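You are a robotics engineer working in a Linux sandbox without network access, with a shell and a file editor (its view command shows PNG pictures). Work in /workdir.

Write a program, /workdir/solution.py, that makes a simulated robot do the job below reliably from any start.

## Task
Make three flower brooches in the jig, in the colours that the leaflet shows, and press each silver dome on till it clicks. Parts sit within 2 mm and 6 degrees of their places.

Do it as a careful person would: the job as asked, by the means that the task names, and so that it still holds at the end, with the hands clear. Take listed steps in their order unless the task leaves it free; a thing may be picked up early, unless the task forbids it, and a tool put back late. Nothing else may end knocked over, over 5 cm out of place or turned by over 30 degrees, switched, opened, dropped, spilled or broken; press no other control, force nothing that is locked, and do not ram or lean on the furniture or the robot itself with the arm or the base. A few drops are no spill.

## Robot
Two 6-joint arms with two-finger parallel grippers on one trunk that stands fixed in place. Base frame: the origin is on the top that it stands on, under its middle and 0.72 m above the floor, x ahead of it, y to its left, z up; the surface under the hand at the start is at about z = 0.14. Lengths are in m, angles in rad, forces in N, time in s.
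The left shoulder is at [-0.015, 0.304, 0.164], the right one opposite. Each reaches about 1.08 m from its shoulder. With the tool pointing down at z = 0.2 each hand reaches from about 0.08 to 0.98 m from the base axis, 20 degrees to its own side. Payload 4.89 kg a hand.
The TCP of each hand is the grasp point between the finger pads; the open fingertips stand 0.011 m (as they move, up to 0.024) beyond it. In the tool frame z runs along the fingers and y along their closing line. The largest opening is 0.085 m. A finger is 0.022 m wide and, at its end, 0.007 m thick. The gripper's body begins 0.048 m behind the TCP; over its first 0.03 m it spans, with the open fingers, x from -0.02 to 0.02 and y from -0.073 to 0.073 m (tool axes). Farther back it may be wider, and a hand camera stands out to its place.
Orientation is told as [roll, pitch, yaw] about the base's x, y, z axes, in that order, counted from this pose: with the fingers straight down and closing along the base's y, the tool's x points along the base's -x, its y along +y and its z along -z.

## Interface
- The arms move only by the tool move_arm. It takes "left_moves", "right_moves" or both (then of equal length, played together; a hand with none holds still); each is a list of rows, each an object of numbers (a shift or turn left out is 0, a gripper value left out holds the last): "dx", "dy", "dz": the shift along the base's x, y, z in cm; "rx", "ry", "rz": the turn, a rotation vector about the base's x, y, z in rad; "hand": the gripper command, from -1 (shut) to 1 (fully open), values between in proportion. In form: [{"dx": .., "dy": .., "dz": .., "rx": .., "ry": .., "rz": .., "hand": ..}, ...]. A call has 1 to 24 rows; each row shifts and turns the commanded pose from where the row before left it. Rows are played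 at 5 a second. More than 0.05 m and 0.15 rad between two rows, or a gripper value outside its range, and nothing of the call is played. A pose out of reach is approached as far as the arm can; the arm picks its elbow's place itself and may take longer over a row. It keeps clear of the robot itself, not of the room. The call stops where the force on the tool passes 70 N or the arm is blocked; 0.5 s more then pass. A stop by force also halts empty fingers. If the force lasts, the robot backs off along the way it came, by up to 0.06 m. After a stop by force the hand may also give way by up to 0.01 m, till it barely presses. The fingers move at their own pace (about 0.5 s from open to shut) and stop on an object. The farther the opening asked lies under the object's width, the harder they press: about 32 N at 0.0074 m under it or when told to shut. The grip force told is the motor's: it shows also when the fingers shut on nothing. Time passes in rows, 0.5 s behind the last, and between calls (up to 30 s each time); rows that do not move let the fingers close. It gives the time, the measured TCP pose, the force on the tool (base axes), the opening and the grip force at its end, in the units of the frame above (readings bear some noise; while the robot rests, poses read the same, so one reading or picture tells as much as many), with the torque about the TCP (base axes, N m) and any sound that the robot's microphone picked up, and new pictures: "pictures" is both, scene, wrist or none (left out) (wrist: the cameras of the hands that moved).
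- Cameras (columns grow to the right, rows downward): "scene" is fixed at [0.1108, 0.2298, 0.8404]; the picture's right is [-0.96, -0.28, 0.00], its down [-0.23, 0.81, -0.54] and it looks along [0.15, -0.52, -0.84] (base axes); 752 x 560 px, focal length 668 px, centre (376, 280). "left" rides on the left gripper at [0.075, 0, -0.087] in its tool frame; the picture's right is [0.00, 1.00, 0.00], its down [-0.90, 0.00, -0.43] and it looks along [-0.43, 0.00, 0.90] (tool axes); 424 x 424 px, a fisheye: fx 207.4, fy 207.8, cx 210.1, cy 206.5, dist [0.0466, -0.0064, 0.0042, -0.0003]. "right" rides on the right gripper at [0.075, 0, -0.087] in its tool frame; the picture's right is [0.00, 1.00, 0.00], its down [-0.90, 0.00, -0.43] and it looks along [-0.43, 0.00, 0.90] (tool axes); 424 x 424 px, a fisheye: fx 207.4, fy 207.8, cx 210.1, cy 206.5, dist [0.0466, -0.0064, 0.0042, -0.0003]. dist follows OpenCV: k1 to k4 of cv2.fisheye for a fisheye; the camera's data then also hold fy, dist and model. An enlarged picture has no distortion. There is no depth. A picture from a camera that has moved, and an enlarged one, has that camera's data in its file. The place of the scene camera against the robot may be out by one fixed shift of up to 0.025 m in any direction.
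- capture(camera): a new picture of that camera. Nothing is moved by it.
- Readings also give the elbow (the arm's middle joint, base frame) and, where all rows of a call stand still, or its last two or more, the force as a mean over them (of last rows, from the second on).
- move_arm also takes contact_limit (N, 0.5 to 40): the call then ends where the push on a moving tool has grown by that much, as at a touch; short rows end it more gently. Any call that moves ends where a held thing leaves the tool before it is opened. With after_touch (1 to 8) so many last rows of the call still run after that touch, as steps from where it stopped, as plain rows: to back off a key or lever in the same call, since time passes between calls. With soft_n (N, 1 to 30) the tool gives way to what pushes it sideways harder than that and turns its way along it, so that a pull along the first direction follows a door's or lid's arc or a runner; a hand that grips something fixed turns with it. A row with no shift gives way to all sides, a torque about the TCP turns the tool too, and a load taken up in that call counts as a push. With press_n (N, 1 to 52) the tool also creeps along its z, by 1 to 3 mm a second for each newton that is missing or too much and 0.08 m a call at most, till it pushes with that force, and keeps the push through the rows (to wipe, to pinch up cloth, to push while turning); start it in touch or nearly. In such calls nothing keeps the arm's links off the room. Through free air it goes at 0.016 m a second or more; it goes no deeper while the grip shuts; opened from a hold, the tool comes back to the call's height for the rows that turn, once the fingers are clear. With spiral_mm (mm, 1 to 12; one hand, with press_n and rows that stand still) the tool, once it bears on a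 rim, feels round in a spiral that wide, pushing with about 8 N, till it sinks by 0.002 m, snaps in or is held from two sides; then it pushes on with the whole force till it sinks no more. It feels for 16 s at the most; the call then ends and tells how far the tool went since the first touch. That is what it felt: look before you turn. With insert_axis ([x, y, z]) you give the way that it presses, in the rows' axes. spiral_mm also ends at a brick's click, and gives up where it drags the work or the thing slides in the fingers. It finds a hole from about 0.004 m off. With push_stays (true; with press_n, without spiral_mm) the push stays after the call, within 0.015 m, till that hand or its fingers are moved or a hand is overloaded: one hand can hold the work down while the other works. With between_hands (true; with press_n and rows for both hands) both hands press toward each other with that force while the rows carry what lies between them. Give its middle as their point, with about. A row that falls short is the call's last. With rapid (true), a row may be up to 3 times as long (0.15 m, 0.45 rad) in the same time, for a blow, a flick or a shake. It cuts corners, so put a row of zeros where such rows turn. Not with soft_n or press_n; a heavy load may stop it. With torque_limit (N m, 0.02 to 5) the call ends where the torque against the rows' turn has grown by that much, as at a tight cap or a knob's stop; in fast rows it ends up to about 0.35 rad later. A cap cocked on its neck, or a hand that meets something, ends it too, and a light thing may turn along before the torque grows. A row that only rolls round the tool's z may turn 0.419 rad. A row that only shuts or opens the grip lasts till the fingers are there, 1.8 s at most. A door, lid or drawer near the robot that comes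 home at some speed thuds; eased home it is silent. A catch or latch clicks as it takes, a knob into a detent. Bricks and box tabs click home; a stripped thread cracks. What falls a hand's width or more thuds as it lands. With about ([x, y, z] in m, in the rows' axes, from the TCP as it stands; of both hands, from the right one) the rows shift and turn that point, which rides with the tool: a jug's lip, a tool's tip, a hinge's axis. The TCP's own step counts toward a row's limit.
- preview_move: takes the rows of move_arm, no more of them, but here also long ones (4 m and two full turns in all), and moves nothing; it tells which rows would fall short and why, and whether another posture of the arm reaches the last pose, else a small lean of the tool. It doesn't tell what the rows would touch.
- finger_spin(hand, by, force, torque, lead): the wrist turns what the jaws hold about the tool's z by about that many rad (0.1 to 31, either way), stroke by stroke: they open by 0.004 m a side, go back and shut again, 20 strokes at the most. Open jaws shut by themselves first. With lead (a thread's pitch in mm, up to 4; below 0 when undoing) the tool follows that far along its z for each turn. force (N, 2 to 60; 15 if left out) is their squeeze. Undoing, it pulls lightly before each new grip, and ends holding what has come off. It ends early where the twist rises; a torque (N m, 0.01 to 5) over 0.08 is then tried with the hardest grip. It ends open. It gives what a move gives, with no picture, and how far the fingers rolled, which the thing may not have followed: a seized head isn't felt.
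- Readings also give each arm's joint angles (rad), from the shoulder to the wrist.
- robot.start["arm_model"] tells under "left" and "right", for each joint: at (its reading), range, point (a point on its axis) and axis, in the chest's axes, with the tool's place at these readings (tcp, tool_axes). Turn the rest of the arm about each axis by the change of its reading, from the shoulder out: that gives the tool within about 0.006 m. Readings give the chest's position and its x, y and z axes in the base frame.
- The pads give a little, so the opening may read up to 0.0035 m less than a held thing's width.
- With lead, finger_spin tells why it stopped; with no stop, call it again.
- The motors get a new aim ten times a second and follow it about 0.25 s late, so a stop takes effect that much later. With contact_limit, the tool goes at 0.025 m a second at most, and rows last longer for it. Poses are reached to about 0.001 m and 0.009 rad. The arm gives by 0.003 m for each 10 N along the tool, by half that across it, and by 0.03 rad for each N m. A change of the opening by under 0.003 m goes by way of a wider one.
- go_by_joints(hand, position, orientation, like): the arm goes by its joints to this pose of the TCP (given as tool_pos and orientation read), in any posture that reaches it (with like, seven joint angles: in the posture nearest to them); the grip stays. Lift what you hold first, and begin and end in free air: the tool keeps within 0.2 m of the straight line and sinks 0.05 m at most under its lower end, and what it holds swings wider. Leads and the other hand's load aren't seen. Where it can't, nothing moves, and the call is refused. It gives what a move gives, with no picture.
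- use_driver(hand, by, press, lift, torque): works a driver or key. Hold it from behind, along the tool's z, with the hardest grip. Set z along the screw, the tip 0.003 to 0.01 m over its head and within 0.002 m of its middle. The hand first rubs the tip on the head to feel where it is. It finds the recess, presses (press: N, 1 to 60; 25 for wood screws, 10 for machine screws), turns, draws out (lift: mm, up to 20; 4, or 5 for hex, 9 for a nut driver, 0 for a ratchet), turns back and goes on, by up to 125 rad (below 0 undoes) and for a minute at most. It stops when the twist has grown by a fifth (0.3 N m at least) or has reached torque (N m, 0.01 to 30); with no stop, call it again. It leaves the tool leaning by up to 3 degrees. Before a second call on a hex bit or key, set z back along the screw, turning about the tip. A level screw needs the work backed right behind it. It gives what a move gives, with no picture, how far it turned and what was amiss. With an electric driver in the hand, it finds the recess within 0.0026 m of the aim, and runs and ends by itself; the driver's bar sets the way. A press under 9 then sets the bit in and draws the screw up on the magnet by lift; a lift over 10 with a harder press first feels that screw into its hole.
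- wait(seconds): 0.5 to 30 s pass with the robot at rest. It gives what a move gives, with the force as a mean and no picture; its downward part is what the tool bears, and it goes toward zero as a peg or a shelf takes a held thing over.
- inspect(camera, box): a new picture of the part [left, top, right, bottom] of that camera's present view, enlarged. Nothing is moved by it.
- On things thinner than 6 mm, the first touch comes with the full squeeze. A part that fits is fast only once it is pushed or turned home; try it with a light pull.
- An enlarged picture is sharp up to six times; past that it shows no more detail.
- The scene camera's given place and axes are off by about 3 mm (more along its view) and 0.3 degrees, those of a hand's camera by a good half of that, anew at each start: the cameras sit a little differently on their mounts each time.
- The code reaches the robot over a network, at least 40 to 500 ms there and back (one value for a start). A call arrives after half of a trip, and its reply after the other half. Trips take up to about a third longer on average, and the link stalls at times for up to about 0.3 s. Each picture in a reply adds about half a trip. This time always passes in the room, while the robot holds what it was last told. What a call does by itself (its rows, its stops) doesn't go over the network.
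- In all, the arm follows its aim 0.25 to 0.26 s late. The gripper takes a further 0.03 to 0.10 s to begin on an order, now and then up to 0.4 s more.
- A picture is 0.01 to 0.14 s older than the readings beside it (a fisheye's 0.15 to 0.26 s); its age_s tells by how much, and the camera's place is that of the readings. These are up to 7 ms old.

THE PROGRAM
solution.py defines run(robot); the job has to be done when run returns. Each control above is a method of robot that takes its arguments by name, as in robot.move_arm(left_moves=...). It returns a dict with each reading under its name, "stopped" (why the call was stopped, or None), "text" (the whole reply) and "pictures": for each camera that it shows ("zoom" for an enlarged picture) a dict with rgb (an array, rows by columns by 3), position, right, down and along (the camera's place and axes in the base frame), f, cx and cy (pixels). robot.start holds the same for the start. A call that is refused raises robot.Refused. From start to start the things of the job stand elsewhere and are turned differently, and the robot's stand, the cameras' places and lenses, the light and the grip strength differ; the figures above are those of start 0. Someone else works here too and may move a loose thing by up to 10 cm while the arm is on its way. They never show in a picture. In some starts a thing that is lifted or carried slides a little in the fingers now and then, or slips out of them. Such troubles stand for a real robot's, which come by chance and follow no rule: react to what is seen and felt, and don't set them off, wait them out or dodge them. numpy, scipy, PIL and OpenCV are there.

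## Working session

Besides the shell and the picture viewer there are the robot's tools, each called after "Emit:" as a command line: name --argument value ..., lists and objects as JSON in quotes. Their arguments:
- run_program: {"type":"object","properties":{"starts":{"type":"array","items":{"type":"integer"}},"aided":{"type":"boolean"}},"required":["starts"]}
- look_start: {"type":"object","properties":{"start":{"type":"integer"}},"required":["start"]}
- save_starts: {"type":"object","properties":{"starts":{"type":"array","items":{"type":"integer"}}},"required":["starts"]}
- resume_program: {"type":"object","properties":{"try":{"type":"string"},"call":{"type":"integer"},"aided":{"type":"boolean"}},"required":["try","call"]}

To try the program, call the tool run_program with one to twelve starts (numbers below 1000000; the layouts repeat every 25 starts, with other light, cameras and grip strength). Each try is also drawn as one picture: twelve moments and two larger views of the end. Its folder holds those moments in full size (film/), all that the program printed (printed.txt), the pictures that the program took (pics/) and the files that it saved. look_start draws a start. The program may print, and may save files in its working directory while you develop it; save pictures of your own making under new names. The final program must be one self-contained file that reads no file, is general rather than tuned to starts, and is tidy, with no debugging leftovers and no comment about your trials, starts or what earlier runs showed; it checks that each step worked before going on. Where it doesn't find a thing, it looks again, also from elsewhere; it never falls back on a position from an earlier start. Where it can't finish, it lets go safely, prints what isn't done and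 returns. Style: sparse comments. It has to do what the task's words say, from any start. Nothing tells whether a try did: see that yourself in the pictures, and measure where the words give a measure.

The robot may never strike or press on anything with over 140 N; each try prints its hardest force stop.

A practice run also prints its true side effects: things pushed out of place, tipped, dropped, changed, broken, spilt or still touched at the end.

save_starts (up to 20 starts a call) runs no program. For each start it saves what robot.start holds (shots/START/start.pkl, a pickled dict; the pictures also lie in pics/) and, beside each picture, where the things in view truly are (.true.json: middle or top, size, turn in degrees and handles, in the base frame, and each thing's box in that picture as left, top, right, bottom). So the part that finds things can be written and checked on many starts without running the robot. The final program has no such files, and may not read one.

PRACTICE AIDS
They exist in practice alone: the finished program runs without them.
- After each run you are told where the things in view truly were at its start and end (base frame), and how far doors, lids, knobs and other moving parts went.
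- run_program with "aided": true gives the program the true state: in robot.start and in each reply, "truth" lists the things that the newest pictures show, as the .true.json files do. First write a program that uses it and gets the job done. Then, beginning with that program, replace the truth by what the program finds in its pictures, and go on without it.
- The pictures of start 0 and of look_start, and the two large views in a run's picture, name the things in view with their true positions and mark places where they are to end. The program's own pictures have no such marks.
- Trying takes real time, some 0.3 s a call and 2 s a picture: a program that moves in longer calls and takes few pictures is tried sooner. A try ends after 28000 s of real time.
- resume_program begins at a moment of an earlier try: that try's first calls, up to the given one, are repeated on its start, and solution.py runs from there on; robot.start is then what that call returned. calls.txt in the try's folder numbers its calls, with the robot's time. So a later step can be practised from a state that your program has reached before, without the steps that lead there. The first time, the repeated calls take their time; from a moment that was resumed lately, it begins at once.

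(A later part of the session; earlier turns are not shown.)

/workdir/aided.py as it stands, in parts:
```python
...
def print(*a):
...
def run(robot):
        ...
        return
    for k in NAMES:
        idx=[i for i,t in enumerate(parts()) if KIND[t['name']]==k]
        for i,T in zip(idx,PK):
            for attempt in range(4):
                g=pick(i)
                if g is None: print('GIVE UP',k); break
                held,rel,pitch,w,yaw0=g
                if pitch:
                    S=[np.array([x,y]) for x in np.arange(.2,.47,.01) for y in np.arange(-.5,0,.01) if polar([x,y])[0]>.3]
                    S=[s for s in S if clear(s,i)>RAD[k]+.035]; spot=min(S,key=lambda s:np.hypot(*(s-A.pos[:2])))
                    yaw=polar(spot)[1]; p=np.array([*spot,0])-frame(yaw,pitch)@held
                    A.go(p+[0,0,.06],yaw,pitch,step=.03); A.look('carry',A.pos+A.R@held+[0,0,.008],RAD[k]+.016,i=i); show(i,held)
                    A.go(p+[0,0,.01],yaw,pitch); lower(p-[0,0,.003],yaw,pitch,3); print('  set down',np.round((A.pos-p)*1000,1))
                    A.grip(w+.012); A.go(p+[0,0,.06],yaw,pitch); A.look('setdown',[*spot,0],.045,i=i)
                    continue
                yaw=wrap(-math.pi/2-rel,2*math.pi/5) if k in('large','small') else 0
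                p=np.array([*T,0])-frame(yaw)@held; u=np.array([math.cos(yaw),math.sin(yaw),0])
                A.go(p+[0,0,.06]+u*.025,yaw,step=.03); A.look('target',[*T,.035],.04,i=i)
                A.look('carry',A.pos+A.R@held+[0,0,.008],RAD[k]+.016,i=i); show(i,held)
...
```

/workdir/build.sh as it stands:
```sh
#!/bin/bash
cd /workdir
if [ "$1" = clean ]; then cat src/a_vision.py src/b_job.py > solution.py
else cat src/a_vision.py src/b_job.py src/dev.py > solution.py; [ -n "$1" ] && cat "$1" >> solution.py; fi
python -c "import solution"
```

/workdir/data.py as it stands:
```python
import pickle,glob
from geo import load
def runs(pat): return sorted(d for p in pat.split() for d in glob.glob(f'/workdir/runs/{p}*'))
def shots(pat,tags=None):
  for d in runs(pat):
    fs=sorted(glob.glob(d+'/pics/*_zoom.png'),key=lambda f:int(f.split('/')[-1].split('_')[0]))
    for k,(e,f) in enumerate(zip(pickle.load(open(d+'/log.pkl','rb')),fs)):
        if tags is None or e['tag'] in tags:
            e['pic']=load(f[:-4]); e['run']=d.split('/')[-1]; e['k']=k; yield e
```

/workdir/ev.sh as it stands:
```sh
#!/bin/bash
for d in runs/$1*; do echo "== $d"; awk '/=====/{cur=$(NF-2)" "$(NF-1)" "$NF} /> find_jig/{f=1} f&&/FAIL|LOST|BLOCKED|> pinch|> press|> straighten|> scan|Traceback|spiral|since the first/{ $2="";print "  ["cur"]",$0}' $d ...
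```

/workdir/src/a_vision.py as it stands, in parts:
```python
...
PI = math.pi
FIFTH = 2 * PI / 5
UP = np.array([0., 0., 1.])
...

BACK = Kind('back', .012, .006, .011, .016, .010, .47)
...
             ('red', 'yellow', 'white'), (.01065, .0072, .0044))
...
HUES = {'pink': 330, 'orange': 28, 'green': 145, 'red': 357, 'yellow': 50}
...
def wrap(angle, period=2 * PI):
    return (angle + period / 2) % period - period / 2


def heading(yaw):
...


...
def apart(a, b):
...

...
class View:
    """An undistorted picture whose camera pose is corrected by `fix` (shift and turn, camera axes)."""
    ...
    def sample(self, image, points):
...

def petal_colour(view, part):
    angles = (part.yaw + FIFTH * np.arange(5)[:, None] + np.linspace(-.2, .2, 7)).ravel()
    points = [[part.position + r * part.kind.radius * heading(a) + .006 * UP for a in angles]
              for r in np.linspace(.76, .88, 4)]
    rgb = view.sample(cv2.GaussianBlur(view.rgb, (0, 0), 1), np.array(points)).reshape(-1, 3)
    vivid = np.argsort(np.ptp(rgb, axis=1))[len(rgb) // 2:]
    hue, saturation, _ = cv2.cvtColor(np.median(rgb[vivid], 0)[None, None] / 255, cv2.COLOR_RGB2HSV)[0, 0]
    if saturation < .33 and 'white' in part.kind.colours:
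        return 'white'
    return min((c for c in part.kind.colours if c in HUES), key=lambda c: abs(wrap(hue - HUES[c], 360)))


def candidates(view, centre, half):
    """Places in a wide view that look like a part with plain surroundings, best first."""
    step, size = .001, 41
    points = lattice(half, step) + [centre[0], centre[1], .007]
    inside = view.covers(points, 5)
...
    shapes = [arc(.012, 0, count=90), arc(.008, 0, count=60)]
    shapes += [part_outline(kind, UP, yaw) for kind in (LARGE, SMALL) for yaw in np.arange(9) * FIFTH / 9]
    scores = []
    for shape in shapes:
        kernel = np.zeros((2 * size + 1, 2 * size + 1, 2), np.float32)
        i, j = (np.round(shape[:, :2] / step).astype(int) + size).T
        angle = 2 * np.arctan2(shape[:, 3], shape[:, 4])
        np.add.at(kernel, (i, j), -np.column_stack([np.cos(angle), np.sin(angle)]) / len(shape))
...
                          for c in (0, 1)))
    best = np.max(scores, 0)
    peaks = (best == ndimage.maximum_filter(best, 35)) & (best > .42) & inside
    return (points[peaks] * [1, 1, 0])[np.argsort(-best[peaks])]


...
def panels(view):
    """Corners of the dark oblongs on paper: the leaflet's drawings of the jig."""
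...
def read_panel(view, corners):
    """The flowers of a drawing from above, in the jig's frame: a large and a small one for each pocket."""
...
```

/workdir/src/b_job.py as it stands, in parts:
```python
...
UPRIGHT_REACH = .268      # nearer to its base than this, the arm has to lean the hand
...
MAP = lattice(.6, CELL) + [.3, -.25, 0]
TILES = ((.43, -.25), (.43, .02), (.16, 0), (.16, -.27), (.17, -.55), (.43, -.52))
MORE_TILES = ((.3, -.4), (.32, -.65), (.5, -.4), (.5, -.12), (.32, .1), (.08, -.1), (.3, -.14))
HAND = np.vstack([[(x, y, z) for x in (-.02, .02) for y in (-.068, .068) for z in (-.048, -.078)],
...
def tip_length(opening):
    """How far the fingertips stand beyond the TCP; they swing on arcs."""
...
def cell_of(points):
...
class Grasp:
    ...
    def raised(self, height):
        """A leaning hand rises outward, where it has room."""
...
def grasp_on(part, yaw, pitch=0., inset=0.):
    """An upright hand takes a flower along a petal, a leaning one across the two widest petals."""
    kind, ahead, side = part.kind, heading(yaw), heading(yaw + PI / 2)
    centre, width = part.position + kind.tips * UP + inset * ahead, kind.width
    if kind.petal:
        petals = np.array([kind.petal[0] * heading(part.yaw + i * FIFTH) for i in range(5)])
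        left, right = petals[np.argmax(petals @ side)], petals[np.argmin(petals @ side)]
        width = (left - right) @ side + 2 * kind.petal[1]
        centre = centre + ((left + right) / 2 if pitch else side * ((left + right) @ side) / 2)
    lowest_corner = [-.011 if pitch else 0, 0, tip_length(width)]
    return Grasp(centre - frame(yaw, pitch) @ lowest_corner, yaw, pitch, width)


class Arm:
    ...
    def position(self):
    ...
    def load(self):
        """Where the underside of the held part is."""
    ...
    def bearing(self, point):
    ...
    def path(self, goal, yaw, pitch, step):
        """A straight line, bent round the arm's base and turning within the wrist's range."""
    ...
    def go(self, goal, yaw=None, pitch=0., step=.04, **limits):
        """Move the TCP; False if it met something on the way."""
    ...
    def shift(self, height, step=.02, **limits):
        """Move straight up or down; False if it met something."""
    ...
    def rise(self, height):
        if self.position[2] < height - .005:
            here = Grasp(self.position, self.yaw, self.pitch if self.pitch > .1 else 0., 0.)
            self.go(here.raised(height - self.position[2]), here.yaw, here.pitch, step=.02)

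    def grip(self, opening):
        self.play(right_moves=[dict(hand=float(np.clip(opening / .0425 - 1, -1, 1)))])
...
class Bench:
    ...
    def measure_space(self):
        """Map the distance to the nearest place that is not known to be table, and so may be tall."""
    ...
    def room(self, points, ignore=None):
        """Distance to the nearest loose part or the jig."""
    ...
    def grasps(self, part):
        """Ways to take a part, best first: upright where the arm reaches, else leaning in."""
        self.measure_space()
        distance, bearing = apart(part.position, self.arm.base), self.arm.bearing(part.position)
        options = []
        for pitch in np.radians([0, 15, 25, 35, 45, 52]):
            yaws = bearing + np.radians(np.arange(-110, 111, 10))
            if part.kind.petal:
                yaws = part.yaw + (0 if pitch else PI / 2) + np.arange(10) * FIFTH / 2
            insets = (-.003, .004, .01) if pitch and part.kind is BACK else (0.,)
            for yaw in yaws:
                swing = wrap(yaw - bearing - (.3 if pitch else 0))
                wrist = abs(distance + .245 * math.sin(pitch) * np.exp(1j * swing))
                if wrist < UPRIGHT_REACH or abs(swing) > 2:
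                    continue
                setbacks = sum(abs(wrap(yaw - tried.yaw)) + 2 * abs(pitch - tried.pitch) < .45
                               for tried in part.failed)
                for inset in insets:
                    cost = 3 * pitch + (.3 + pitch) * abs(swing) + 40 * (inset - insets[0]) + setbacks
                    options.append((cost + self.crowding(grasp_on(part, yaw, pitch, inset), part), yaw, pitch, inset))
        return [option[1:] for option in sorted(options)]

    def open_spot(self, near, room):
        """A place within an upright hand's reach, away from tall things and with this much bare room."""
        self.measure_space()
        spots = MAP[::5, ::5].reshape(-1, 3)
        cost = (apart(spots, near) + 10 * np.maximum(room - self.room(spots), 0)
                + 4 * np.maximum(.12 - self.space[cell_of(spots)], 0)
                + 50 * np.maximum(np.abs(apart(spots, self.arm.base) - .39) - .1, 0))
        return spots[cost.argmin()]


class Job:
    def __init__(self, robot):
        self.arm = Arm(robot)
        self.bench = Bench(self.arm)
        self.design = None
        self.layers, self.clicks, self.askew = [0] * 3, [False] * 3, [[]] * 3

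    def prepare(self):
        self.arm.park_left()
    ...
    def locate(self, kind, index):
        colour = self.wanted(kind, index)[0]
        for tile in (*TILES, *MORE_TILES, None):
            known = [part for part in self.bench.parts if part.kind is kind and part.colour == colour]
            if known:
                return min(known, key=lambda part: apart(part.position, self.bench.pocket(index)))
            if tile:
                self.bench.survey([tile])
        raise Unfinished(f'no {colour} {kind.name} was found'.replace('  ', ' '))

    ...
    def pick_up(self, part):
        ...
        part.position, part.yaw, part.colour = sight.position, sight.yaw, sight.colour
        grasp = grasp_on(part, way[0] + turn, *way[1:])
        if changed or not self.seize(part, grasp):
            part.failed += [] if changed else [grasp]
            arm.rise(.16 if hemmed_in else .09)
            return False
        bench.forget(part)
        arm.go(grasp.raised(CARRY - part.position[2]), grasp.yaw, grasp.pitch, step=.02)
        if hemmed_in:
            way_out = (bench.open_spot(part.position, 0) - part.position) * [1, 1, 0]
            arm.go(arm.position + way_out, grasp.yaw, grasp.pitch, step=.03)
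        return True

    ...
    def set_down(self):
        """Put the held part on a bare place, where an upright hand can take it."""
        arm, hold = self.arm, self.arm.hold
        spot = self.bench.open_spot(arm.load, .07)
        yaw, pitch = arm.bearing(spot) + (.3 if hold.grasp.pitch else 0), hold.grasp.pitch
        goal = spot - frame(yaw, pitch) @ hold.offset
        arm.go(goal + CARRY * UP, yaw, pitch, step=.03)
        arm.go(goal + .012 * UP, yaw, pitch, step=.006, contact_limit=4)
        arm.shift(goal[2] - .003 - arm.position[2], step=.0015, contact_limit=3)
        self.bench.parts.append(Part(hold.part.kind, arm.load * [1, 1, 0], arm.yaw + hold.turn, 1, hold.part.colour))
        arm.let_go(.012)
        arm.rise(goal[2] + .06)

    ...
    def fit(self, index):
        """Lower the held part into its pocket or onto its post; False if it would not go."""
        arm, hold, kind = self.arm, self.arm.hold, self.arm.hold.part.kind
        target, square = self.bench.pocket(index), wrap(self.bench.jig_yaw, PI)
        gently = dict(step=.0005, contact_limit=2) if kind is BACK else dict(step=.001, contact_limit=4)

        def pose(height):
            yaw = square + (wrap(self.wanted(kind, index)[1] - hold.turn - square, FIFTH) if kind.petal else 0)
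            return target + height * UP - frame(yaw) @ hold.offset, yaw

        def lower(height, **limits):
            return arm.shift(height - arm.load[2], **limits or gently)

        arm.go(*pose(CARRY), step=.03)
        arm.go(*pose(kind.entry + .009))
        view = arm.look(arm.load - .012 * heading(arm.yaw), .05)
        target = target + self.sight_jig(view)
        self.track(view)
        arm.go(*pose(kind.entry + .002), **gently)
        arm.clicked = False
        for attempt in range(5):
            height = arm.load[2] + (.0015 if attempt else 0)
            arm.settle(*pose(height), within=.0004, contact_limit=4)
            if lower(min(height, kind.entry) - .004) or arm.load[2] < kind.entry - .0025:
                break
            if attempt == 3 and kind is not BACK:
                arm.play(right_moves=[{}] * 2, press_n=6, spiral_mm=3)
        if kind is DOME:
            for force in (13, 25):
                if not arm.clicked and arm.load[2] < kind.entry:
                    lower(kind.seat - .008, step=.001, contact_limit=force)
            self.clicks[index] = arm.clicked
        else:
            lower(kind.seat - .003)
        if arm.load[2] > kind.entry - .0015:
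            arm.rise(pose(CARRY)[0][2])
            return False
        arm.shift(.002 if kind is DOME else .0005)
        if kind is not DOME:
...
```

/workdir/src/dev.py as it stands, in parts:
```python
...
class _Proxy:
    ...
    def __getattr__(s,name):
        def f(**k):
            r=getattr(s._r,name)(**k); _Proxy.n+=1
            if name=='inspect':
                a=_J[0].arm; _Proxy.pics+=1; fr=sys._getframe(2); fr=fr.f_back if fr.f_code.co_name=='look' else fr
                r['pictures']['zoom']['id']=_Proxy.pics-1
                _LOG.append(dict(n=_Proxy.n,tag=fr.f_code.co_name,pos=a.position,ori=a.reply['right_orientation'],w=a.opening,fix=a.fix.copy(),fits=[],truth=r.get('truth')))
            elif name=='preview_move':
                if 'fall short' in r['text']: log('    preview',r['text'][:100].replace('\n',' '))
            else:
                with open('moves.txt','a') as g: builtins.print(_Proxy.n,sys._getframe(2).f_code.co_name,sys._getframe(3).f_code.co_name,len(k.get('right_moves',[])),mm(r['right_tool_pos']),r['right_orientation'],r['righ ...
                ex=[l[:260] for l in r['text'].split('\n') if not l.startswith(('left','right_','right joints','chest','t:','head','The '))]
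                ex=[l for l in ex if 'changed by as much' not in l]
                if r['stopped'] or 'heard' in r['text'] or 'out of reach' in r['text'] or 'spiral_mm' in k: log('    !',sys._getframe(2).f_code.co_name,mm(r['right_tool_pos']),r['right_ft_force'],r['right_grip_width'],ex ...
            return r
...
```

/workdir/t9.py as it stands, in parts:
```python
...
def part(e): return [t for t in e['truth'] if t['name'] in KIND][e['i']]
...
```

```bash
cd /workdir && python - <<'E'
p='src/a_vision.py'; s=open(p).read()
a=s.index("def petal_colour"); b=s.index("def candidates")
s=s[:a]+'''def petal_colour(view, part):
    """Judged by the most vivid spots, since bright light washes the rest out."""
    angles = (part.yaw + FIFTH * np.arange(5)[:, None] + np.linspace(-.2, .2, 9)).ravel()
    points = [[part.position + r * part.kind.radius * heading(a) + .006 * UP for a in angles]
              for r in np.linspace(.76, .91, 5)]
    rgb = view.sample(cv2.GaussianBlur(view.rgb, (0, 0), 1), np.array(points)).reshape(-1, 3)
    vivid = np.median(rgb[np.argsort(np.ptp(rgb, axis=1))[-len(rgb) // 5:]], 0)
    red, green, blue = vivid / (vivid.max() + 20)
    if 'white' in part.kind.colours and min(red, green) - blue < .17 and red - max(green, blue) < .3:
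        return 'white'
    hue = cv2.cvtColor(vivid[None, None] / 255, cv2.COLOR_RGB2HSV)[0, 0, 0]
    return min((c for c in part.kind.colours if c in HUES), key=lambda c: abs(wrap(hue - HUES[c], 360)))


'''+s[b:]
s=s.replace(".011, .016, .010, .47)",".011, .016, .010, .51)")
open(p,'w').write(s)

p='src/b_job.py'; s=open(p).read()
def rep(a,b):
    global s
    assert s.count(a)==1,a
    s=s.replace(a,b)
rep("MORE_TILES = ((.3, -.4), (.32, -.65), (.5, -.4), (.5, -.12), (.32, .1), (.08, -.1), (.3, -.14))","MORE_TILES = ((.08, -.1), (.3, -.4), (.32, -.65), (.5, -.4), (.5, -.12), (.32, .1), (.3, -.14))")
rep("for tile in (*TILES, *MORE_TILES, None):","for tile in (*MORE_TILES, *TILES, None):")
rep("""    lowest_corner = [-.011 if pitch else 0, 0, tip_length(width)]
""","""    if pitch:
        centre = centre + .004 * math.tan(PI / 4 - pitch) * ahead
    lowest_corner = [-.011 if pitch else 0, 0, tip_length(width)]
""")
rep("(-.003, .004, .01)","(-.002, .004, .01)")
rep("""            here = Grasp(self.position, self.yaw, self.pitch if self.pitch > .1 else 0., 0.)
            self.go(here.raised(height - self.position[2]), here.yaw, here.pitch, step=.02)
""","""            here = Grasp(self.position, self.yaw, self.pitch if self.pitch > .1 else 0., 0.)
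            lift, cramped = height - self.position[2], apart(self.position, self.base) < UPRIGHT_REACH
            self.go(here.raised(lift) if cramped else self.position + lift * UP, here.yaw, here.pitch, step=.02)
""")
a=s.index("    def open_spot"); b=s.index("class Job:")
s=s[:a]+'''    def open_spot(self, near, room, pitch=0.):
        """A place in an upright hand's reach with this much bare room, and the yaw for a hand leaning over it."""
        self.measure_space()
        spots = MAP[::5, ::5].reshape(-1, 3)
        yaws = np.arctan2(*(spots - self.arm.base).T[1::-1]) + (.3 if pitch else 0)
        wrists = spots[:, :2] + .34 * math.sin(pitch) * np.column_stack([np.cos(yaws), np.sin(yaws)])
        cost = (apart(spots, near) + 10 * np.maximum(room - self.room(spots), 0)
                + 4 * np.maximum(.12 - self.space[cell_of(spots)], 0)
                + 10 * np.maximum(-self.space[cell_of(wrists)], 0)
                + 50 * np.maximum(np.abs(apart(spots, self.arm.base) - .39) - .1, 0))
        return spots[cost.argmin()], yaws[cost.argmin()]


'''+s[b:]
rep("""        if hemmed_in:
            way_out = (bench.open_spot(part.position, 0) - part.position) * [1, 1, 0]
            arm.go(arm.position + way_out, grasp.yaw, grasp.pitch, step=.03)
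""","""        if hemmed_in and not grasp.pitch:
            arm.go(bench.open_spot(part.position, 0)[0] + arm.position[2] * UP, grasp.yaw, step=.03)
""")
rep("""        spot = self.bench.open_spot(arm.load, .07)
        yaw, pitch = arm.bearing(spot) + (.3 if hold.grasp.pitch else 0), hold.grasp.pitch
""","""        pitch = hold.grasp.pitch
        spot, yaw = self.bench.open_spot(arm.load, .07, pitch)
""")
rep("""        gently = dict(step=.0005, contact_limit=2) if kind is BACK else dict(step=.001, contact_limit=4)
""","")
rep("""        def lower(height, **limits):
            return arm.shift(height - arm.load[2], **limits or gently)
""","""        def lower(height, force=6):
            return arm.shift(height - arm.load[2], step=.001, contact_limit=force)
""")
rep("arm.go(*pose(kind.entry + .002), **gently)","arm.go(*pose(kind.entry + .002), step=.001, contact_limit=4)")
rep("within=.0004, contact_limit=4)\n            if lower(","within=.0005, contact_limit=4)\n            if lower(")
rep("lower(kind.seat - .008, step=.001, contact_limit=force)","lower(kind.seat - .008, force)")
open(p,'w').write(s)

p='src/dev.py'; s=open(p).read()
s=s.replace("if r['stopped'] or 'heard'","if r['stopped'] or [l for l in ex if l and 'stops so far' not in l] or 'heard'")
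open(p,'w').write(s)
E
sed -i 's/FAIL|LOST|BLOCKED/FAIL|LOST|leant|not done|BLOCKED/' ev.sh
cat > t16.py <<'E'
import sys; sys.path.insert(0,'src')
from a_vision import *
import a_vision
from data import *
pc=a_vision.petal_colour; W=[]
def spy(view,part):
    c=pc(view,part)
    if part.kind is SMALL and part.score>.6:
        angles = (part.yaw + FIFTH * np.arange(5)[:, None] + np.linspace(-.2, .2, 9)).ravel()
        points = [[part.position + r * part.kind.radius * heading(a) + .006 * UP for a in angles] for r in np.linspace(.76, .91, 5)]
        rgb = view.sample(cv2.GaussianBlur(view.rgb, (0, 0), 1), np.array(points)).reshape(-1, 3)
        vivid = np.median(rgb[np.argsort(np.ptp(rgb, axis=1))[-len(rgb) // 5:]], 0); r,g,b=vivid/(vivid.max()+20); W.append((c,min(r,g)-b,r-max(g,b)))
    return c
a_vision.petal_colour=spy
for e in shots('011 015',['read_leaflet']):
    v=View(e['pic'])
    for c in panels(v):
        s,f=read_panel(v,c)
        if s>.72: print(e['run'],e['k'],round(s,2),' '.join(p.colour[0] for d in f for p in d.values()),end=' | ')
print()
for c in ('white','yellow','red'): A=np.array([w[1:] for w in W if w[0]==c]); print(c,A.min(0).round(2),A.max(0).round(2))
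E
python t16.py; ./build.sh
```

```text
011_start0 51 0.74 g y o r p w | 011_start1 49 0.8 g y o r p w | 011_start16 53 0.75 g y o r p w | 011_start2 54 0.75 g y o r p w | 011_start3 55 0.79 g y o r p w | 011_start9 50 0.78 g y o r p w | 015_start1 46 0.79 g y o r p w | 015_start11 44 0.77 g y o r p w | 015_start12 49 0.78 g y o r p w | 015_start13 45 0.8 g y o r p w | 015_start14 46 0.77 g y o r p w | 015_start16 51 0.74 g y o r p w | 015_start17 50 0.8 g y o r p w | 015_start20 47 0.78 g y o r p w | 015_start22 52 0.8 g y o r p w | 015_start4 48 0.76 g y o r p w | 015_start6 46 0.77 g y o r p w | 015_start8 47 0.78 g y o r p w | 
white [-0.07  0.03] [0.05 0.25]
yellow [0.4  0.12] [0.51 0.19]
red [-0.05  0.48] [0.06 0.57]
```

```bash
cd /workdir && wc -l src/*.py && cat src/a_vision.py
```

```text
  319 src/a_vision.py
  664 src/b_job.py
   79 src/dev.py
   17 src/exp1.py
   14 src/exp2.py
    2 src/only_prep.py
 1095 total
"""Make three flower brooches in the jig, using the right arm and its hand camera."""
import math
from dataclasses import dataclass, field

import cv2
import numpy as np
from scipy import ndimage
from scipy.optimize import minimize
from scipy.spatial.transform import Rotation

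PI = math.pi
FIFTH = 2 * PI / 5
UP = np.array([0., 0., 1.])
LEVEL = np.eye(3)[:2]


@dataclass(frozen=True)
class Kind:
    name: str
    radius: float
    width: float          # between the pads
    tips: float           # fingertips over its underside when gripped
    entry: float          # height of its underside as it meets the pocket or post
    seat: float           # height of its underside in the brooch
    proof: float          # least edge score that counts as seeing it
    colours: tuple = ()
    petal: tuple = ()     # distance from the middle, radius, height


BACK = Kind('back', .012, .006, .011, .016, .010, .51)
LARGE = Kind('large flower', .0256, .048, .0008, .041, .0185, .58,
             ('pink', 'orange', 'green'), (.01525, .01035, .0046))
SMALL = Kind('small flower', .0179, .033, .0008, .041, .0268, .61,
             ('red', 'yellow', 'white'), (.01065, .0072, .0044))
DOME = Kind('dome', .009, .0175, .0018, .041, .0345, .44)
KINDS = (BACK, LARGE, SMALL, DOME)
HUES = {'pink': 330, 'orange': 28, 'green': 145, 'red': 357, 'yellow': 50}

JIG_HALF = np.array([.033, .11])
JIG_TOP = .016
POCKETS = np.array([[.007, y, 0] for y in (-.075, 0, .075)])


@dataclass(eq=False)
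class Part:
    kind: Kind
    position: np.ndarray  # middle of its underside
    yaw: float            # direction of a petal
    score: float
    colour: str = ''
    failed: list = field(default_factory=list)

    @property
    def seen(self):
        return self.score > self.kind.proof


class Unfinished(Exception):
    pass


def wrap(angle, period=2 * PI):
    return (angle + period / 2) % period - period / 2


def heading(yaw):
    return np.array([math.cos(yaw), math.sin(yaw), 0.])


def turned(points, yaw):
    return points @ Rotation.from_euler('z', yaw).as_matrix().T


def apart(a, b):
    return np.linalg.norm(np.asarray(a)[..., :2] - np.asarray(b)[..., :2], axis=-1)


def lattice(reach, step, axes=LEVEL):
    ticks = np.arange(-round(reach / step), round(reach / step) + 1) * step
    return np.stack(np.meshgrid(ticks, ticks, indexing='ij'), -1) @ axes


# Outlines are arrays of edge samples, each row a point and its tangent.

def arc(radius, z, centre=(0, 0), middle=0., half=PI, count=36):
    a = middle + half * ((2 * np.arange(count) + 1) / count - 1)
    c, s = np.cos(a), np.sin(a)
    return np.column_stack([centre[0] + radius * c, centre[1] + radius * s, z + 0 * a, -s, c, 0 * a])


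def segment(a, b, count):
    a, b = np.array(a, float), np.array(b, float)
    points = a + np.outer(np.arange(count) + .5, b - a) / count
    return np.hstack([points, np.tile((b - a) / math.dist(a, b), (count, 1))])


def rectangle(centre, half, z, step):
    corners = [(*(np.array(centre) + np.multiply(half, s)), z) for s in ((-1, -1), (1, -1), (1, 1), (-1, 1))]
    return np.vstack([segment(a, b, round(math.dist(a, b) / step))
                      for a, b in zip(corners, corners[1:] + corners[:1])])


def placed(outline, position, yaw=0.):
    return np.hstack([turned(outline[:, :3], yaw) + position, turned(outline[:, 3:], yaw)])


def part_outline(kind, eye, yaw):
    """The edges that a part standing at the origin shows to a camera at `eye`."""
    near = math.atan2(eye[1], eye[0])
    if kind is BACK:
        side = .003 * heading(near + PI / 2)
        lean = round(16 * min(1., math.hypot(*eye[:2]) / eye[2]))
        post = [segment(s * side + .011 * UP, s * side + .029 * UP, lean) for s in (-1, 1) if lean]
        return np.vstack([arc(.01195, .0086, count=48), arc(.0016, .0316, count=12), arc(.003, .0298, count=18),
                          arc(.0119, .0015, middle=near, half=1.2, count=10)] + post)
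    if kind is DOME:
        return np.vstack([arc(.0078, .0102, count=44), arc(.0035, .0129, count=20), arc(.0044, .012, count=20),
                          arc(.0059, .0114, middle=near, half=1.8, count=12),
                          arc(.0066, .0104, middle=near, half=1.8, count=12),
                          arc(.0088, .0007, middle=near, half=1.3, count=14)])
    distance, radius, z = kind.petal
    rim = np.vstack([arc(radius, z, distance * heading(a), a, 1.35, 16) for a in yaw + FIFTH * np.arange(5)])
    # The rim is rounded, so its silhouette runs low on the near side and high on the far side.
    out, ray = np.cross(rim[:, 3:], UP), eye - rim[:, :3]
    slope = np.arctan2(-(out * ray).sum(1), ray[:, 2])[:, None]
    rim[:, :3] += .0055 * (out * (np.cos(slope) - 1) + UP * np.sin(slope))
    return rim


def jig_outline():
    tabs = [rectangle((-.0265, y), (.00405, .0151), JIG_TOP, .003) for y in POCKETS[:, 1]]
    rims = [arc(.0126, JIG_TOP, pocket, count=24) for pocket in POCKETS]
    return np.vstack([rectangle((0, 0), (.0333, .11), JIG_TOP, .008)] + tabs + rims)


def tint(rgb):
    """Log brightness and two log colour ratios, the ratios weighted up against shadows."""
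    r, g, b = np.moveaxis(np.log(rgb + 10), -1, 0)
    return np.stack([(r + g + b) / 3, 2 * (r - g), 2 * (g - b)], -1)


def gradients(image):
    return [cv2.Sobel(image, -1, i, 1 - i) / 8 for i in (1, 0)]


def edge_field(rgb, sigma):
    """Edge directions as double-angle vectors, evened out for local contrast."""
    gx, gy = gradients(sigma * tint(cv2.GaussianBlur(rgb, (0, 0), sigma)))
    strength = np.sqrt((gx * gx + gy * gy).sum(2)) + 1e-6
    level = cv2.GaussianBlur(strength, (0, 0), 2.5 * sigma) + strength / 2 + .012
    return np.dstack([(gx * gx - gy * gy).sum(2), 2 * (gx * gy).sum(2)]) / (strength * level)[..., None]


class View:
    """An undistorted picture whose camera pose is corrected by `fix` (shift and turn, camera axes)."""

    def __init__(self, picture, fix=np.zeros(6)):
        self.picture = picture
        self.rgb = np.asarray(picture['rgb'], np.float32)
        self.focal, self.centre = picture['f'], np.array([picture['cx'], picture['cy']])
        self.fields = {}
        self.correct(fix)

    def correct(self, fix):
        axes = np.array([self.picture[name] for name in ('right', 'down', 'along')], float).T
        self.eye = np.array(self.picture['position']) + axes @ fix[:3]
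        self.axes = axes @ Rotation.from_rotvec(fix[3:]).as_matrix()

    def project(self, points):
        local = (points - self.eye) @ self.axes
        return self.centre + self.focal * local[..., :2] / np.maximum(local[..., 2:], 1e-3)

    def rays(self, pixels):
        return np.column_stack([(pixels - self.centre) / self.focal, np.ones(len(pixels))]) @ self.axes.T

    def covers(self, points, margin=2):
        pixels = self.project(points)
        return ((pixels > margin) & (pixels < np.array(self.rgb.shape[1::-1]) - 1 - margin)).all(-1)

    def sample(self, image, points):
        pixels = self.project(points).astype(np.float32)
        return cv2.remap(image, pixels[..., 0], pixels[..., 1], cv2.INTER_LINEAR)

    def support(self, outline, shifts, blur):
        """How well the picture's edges, blurred by `blur` m, bear out an outline at each shift (-1 to 1)."""
        points = outline[:, :3] + shifts.mean(0)
        depth = (points.mean(0) - self.eye) @ self.axes[:, 2]
        sigma = round(2 * float(np.clip(blur * self.focal / depth, 1, 12))) / 2
        if sigma not in self.fields:
            self.fields[sigma] = edge_field(self.rgb, sigma)
        along = self.project(points + 1e-4 * outline[:, 3:]) - self.project(points)
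        angle = 2 * np.arctan2(along[:, 1], along[:, 0])
        edges = self.sample(self.fields[sigma], outline[:, :3] + shifts[:, None])
        return -(edges[..., 0] * np.cos(angle) + edges[..., 1] * np.sin(angle)).mean(1)


def align(view, outline_at, position, reach, yaws, lever, axes=LEVEL):
    """Coarse-to-fine search for the position and yaw at which an outline fits best."""
    for step in (.0008, .0003, .0001) if lever else (.0003, .0001):
        shifts = lattice(reach, step, axes).reshape(-1, 3)
        scores = np.array([view.support(outline_at(position, yaw), shifts, step) for yaw in yaws])
        i, j = np.unravel_index(scores.argmax(), scores.shape)
        position, yaw = position + shifts[j], yaws[i]
        reach = min(reach, 1.6 * step)
        yaws = yaw + np.linspace(-1, 1, 7) * 1.6 * step / lever if lever else [yaw]
    return position, yaw, float(scores.max())


def fit_part(view, kind, guess, reach, axes=LEVEL):
    def outline_at(position, yaw):
        return placed(part_outline(kind, view.eye - position, yaw), position)

    yaws, lever = (np.arange(12) * FIFTH / 12, kind.petal[0]) if kind.petal else ([0.], 0)
    part = Part(kind, *align(view, outline_at, guess, reach, yaws, lever, axes))
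    if kind.petal:
        part.colour = petal_colour(view, part)
    return part


def fit_jig(view, guess, yaws, reach):
    """With a single yaw, only the position is sought, from the part of the jig that is in view."""
    outline = jig_outline()
    if len(yaws) == 1:
        outline = outline[view.covers(placed(outline, guess, yaws[0])[:, :3], 8)]
    return align(view, lambda position, yaw: placed(outline, position, yaw), guess, reach, yaws,
                 .06 if len(yaws) > 1 else 0)


def petal_colour(view, part):
    """Judged by the most vivid spots, since bright light washes the rest out."""
    angles = (part.yaw + FIFTH * np.arange(5)[:, None] + np.linspace(-.2, .2, 9)).ravel()
    points = [[part.position + r * part.kind.radius * heading(a) + .006 * UP for a in angles]
              for r in np.linspace(.76, .91, 5)]
    rgb = view.sample(cv2.GaussianBlur(view.rgb, (0, 0), 1), np.array(points)).reshape(-1, 3)
    vivid = np.median(rgb[np.argsort(np.ptp(rgb, axis=1))[-len(rgb) // 5:]], 0)
    red, green, blue = vivid / (vivid.max() + 20)
    if 'white' in part.kind.colours and min(red, green) - blue < .17 and red - max(green, blue) < .3:
        return 'white'
    hue = cv2.cvtColor(vivid[None, None] / 255, cv2.COLOR_RGB2HSV)[0, 0, 0]
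    return min((c for c in part.kind.colours if c in HUES), key=lambda c: abs(wrap(hue - HUES[c], 360)))


def candidates(view, centre, half):
    """Places in a wide view that look like a part with plain surroundings, best first."""
    step, size = .001, 41
    points = lattice(half, step) + [centre[0], centre[1], .007]
    inside = view.covers(points, 5)
    edges = edge_field(view.sample(view.rgb, points), 1.2) * inside[..., None]
    shapes = [arc(.012, 0, count=90), arc(.008, 0, count=60)]
    shapes += [part_outline(kind, UP, yaw) for kind in (LARGE, SMALL) for yaw in np.arange(9) * FIFTH / 9]
    scores = []
    for shape in shapes:
        kernel = np.zeros((2 * size + 1, 2 * size + 1, 2), np.float32)
        i, j = (np.round(shape[:, :2] / step).astype(int) + size).T
        angle = 2 * np.arctan2(shape[:, 3], shape[:, 4])
        np.add.at(kernel, (i, j), -np.column_stack([np.cos(angle), np.sin(angle)]) / len(shape))
        scores.append(sum(cv2.filter2D(edges[..., c], -1, kernel[..., c], borderType=cv2.BORDER_CONSTANT)
                          for c in (0, 1)))
    best = np.max(scores, 0)
    peaks = (best == ndimage.maximum_filter(best, 35)) & (best > .42) & inside
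    return (points[peaks] * [1, 1, 0])[np.argsort(-best[peaks])]


def calibrate(views, position, yaw):
    """Fit the hand camera's mounting error and the jig's pose to views from several sides."""
    outline, still = jig_outline(), np.zeros((1, 3))
    scale = np.array([.001, .001, .01] + [.001] * 3 + [.007] * 3)

    def cost(x, blur):
        x = x * scale
        jig = placed(outline, position + [x[0], x[1], 0], yaw + x[2])
        for view in views:
            view.correct(x[3:])
        return -np.mean([view.support(jig, still, blur)[0] for view in views])

    x = np.zeros(9)
    for blur in (.003, .0014, .0005):
        x = minimize(cost, x, (blur,), 'BFGS', options=dict(eps=.02, gtol=1e-4, maxiter=60)).x
    score, x = -cost(x, blur), x * scale
    return x[3:], position + [x[0], x[1], 0], yaw + x[2], score


def panels(view):
    """Corners of the dark oblongs on paper: the leaflet's drawings of the jig."""
    brightness = tint(cv2.GaussianBlur(view.rgb, (0, 0), 1))[..., 0]
    paper = ndimage.grey_closing(cv2.medianBlur(brightness, 5), int(.17 * view.focal))
    dark = ndimage.binary_opening(paper - brightness > .35, np.ones((int(view.focal / 90) | 1,) * 2))
    found = []
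    for contour in cv2.findContours(dark.astype(np.uint8), cv2.RETR_LIST, cv2.CHAIN_APPROX_NONE)[0]:
        hull = cv2.convexHull(contour)
        corners = cv2.approxPolyDP(hull, .025 * cv2.arcLength(hull, True), True)[:, 0].astype(np.float32)
        if len(corners) != 4 or cv2.contourArea(contour) < .8 * cv2.contourArea(hull):
            continue
        sides = np.linalg.norm(corners - np.roll(corners, -1, 0), axis=1)
        if sides[0] < sides[1]:
            corners, sides = np.roll(corners, 1, 0), np.roll(sides, 1)
        if sides[0] > .15 * view.focal and 2 < sides[::2].sum() / sides[1::2].sum() < 6:
            found.append(corners)
    return found


def read_panel(view, corners):
    """The flowers of a drawing from above, in the jig's frame: a large and a small one for each pocket."""
    size, height, per_metre = (520, 220), 10., 2000
    target = np.array([(-1, -1), (1, -1), (1, 1), (-1, 1)]) * JIG_HALF[::-1] * per_metre + np.divide(size, 2)
    readings = []
    for ordered in (corners, np.roll(corners, 2, 0)):
        warp = cv2.getPerspectiveTransform(ordered, np.float32(target))
        flat = cv2.warpPerspective(view.rgb, warp, size, borderMode=cv2.BORDER_REPLICATE)
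        paper = np.median(flat[np.r_[:30, -30:0]], (0, 1))
        sheet = View(dict(rgb=flat * 220 / (paper + 1), position=height * UP, right=(0, 1, 0), down=(1, 0, 0),
                          along=-UP, f=per_metre * height, cx=size[0] / 2, cy=size[1] / 2))
        position, yaw, _ = fit_jig(sheet, np.zeros(3), [-.01, 0., .01], .002)
        flowers = [{kind: fit_part(sheet, kind, position + turned(pocket, yaw), .002) for kind in (LARGE, SMALL)}
                   for pocket in POCKETS]
        for part in (part for pair in flowers for part in pair.values()):
            part.yaw -= yaw
        readings.append((np.mean([part.score for pair in flowers for part in pair.values()]), flowers))
    return max(readings, key=lambda reading: reading[0])
```

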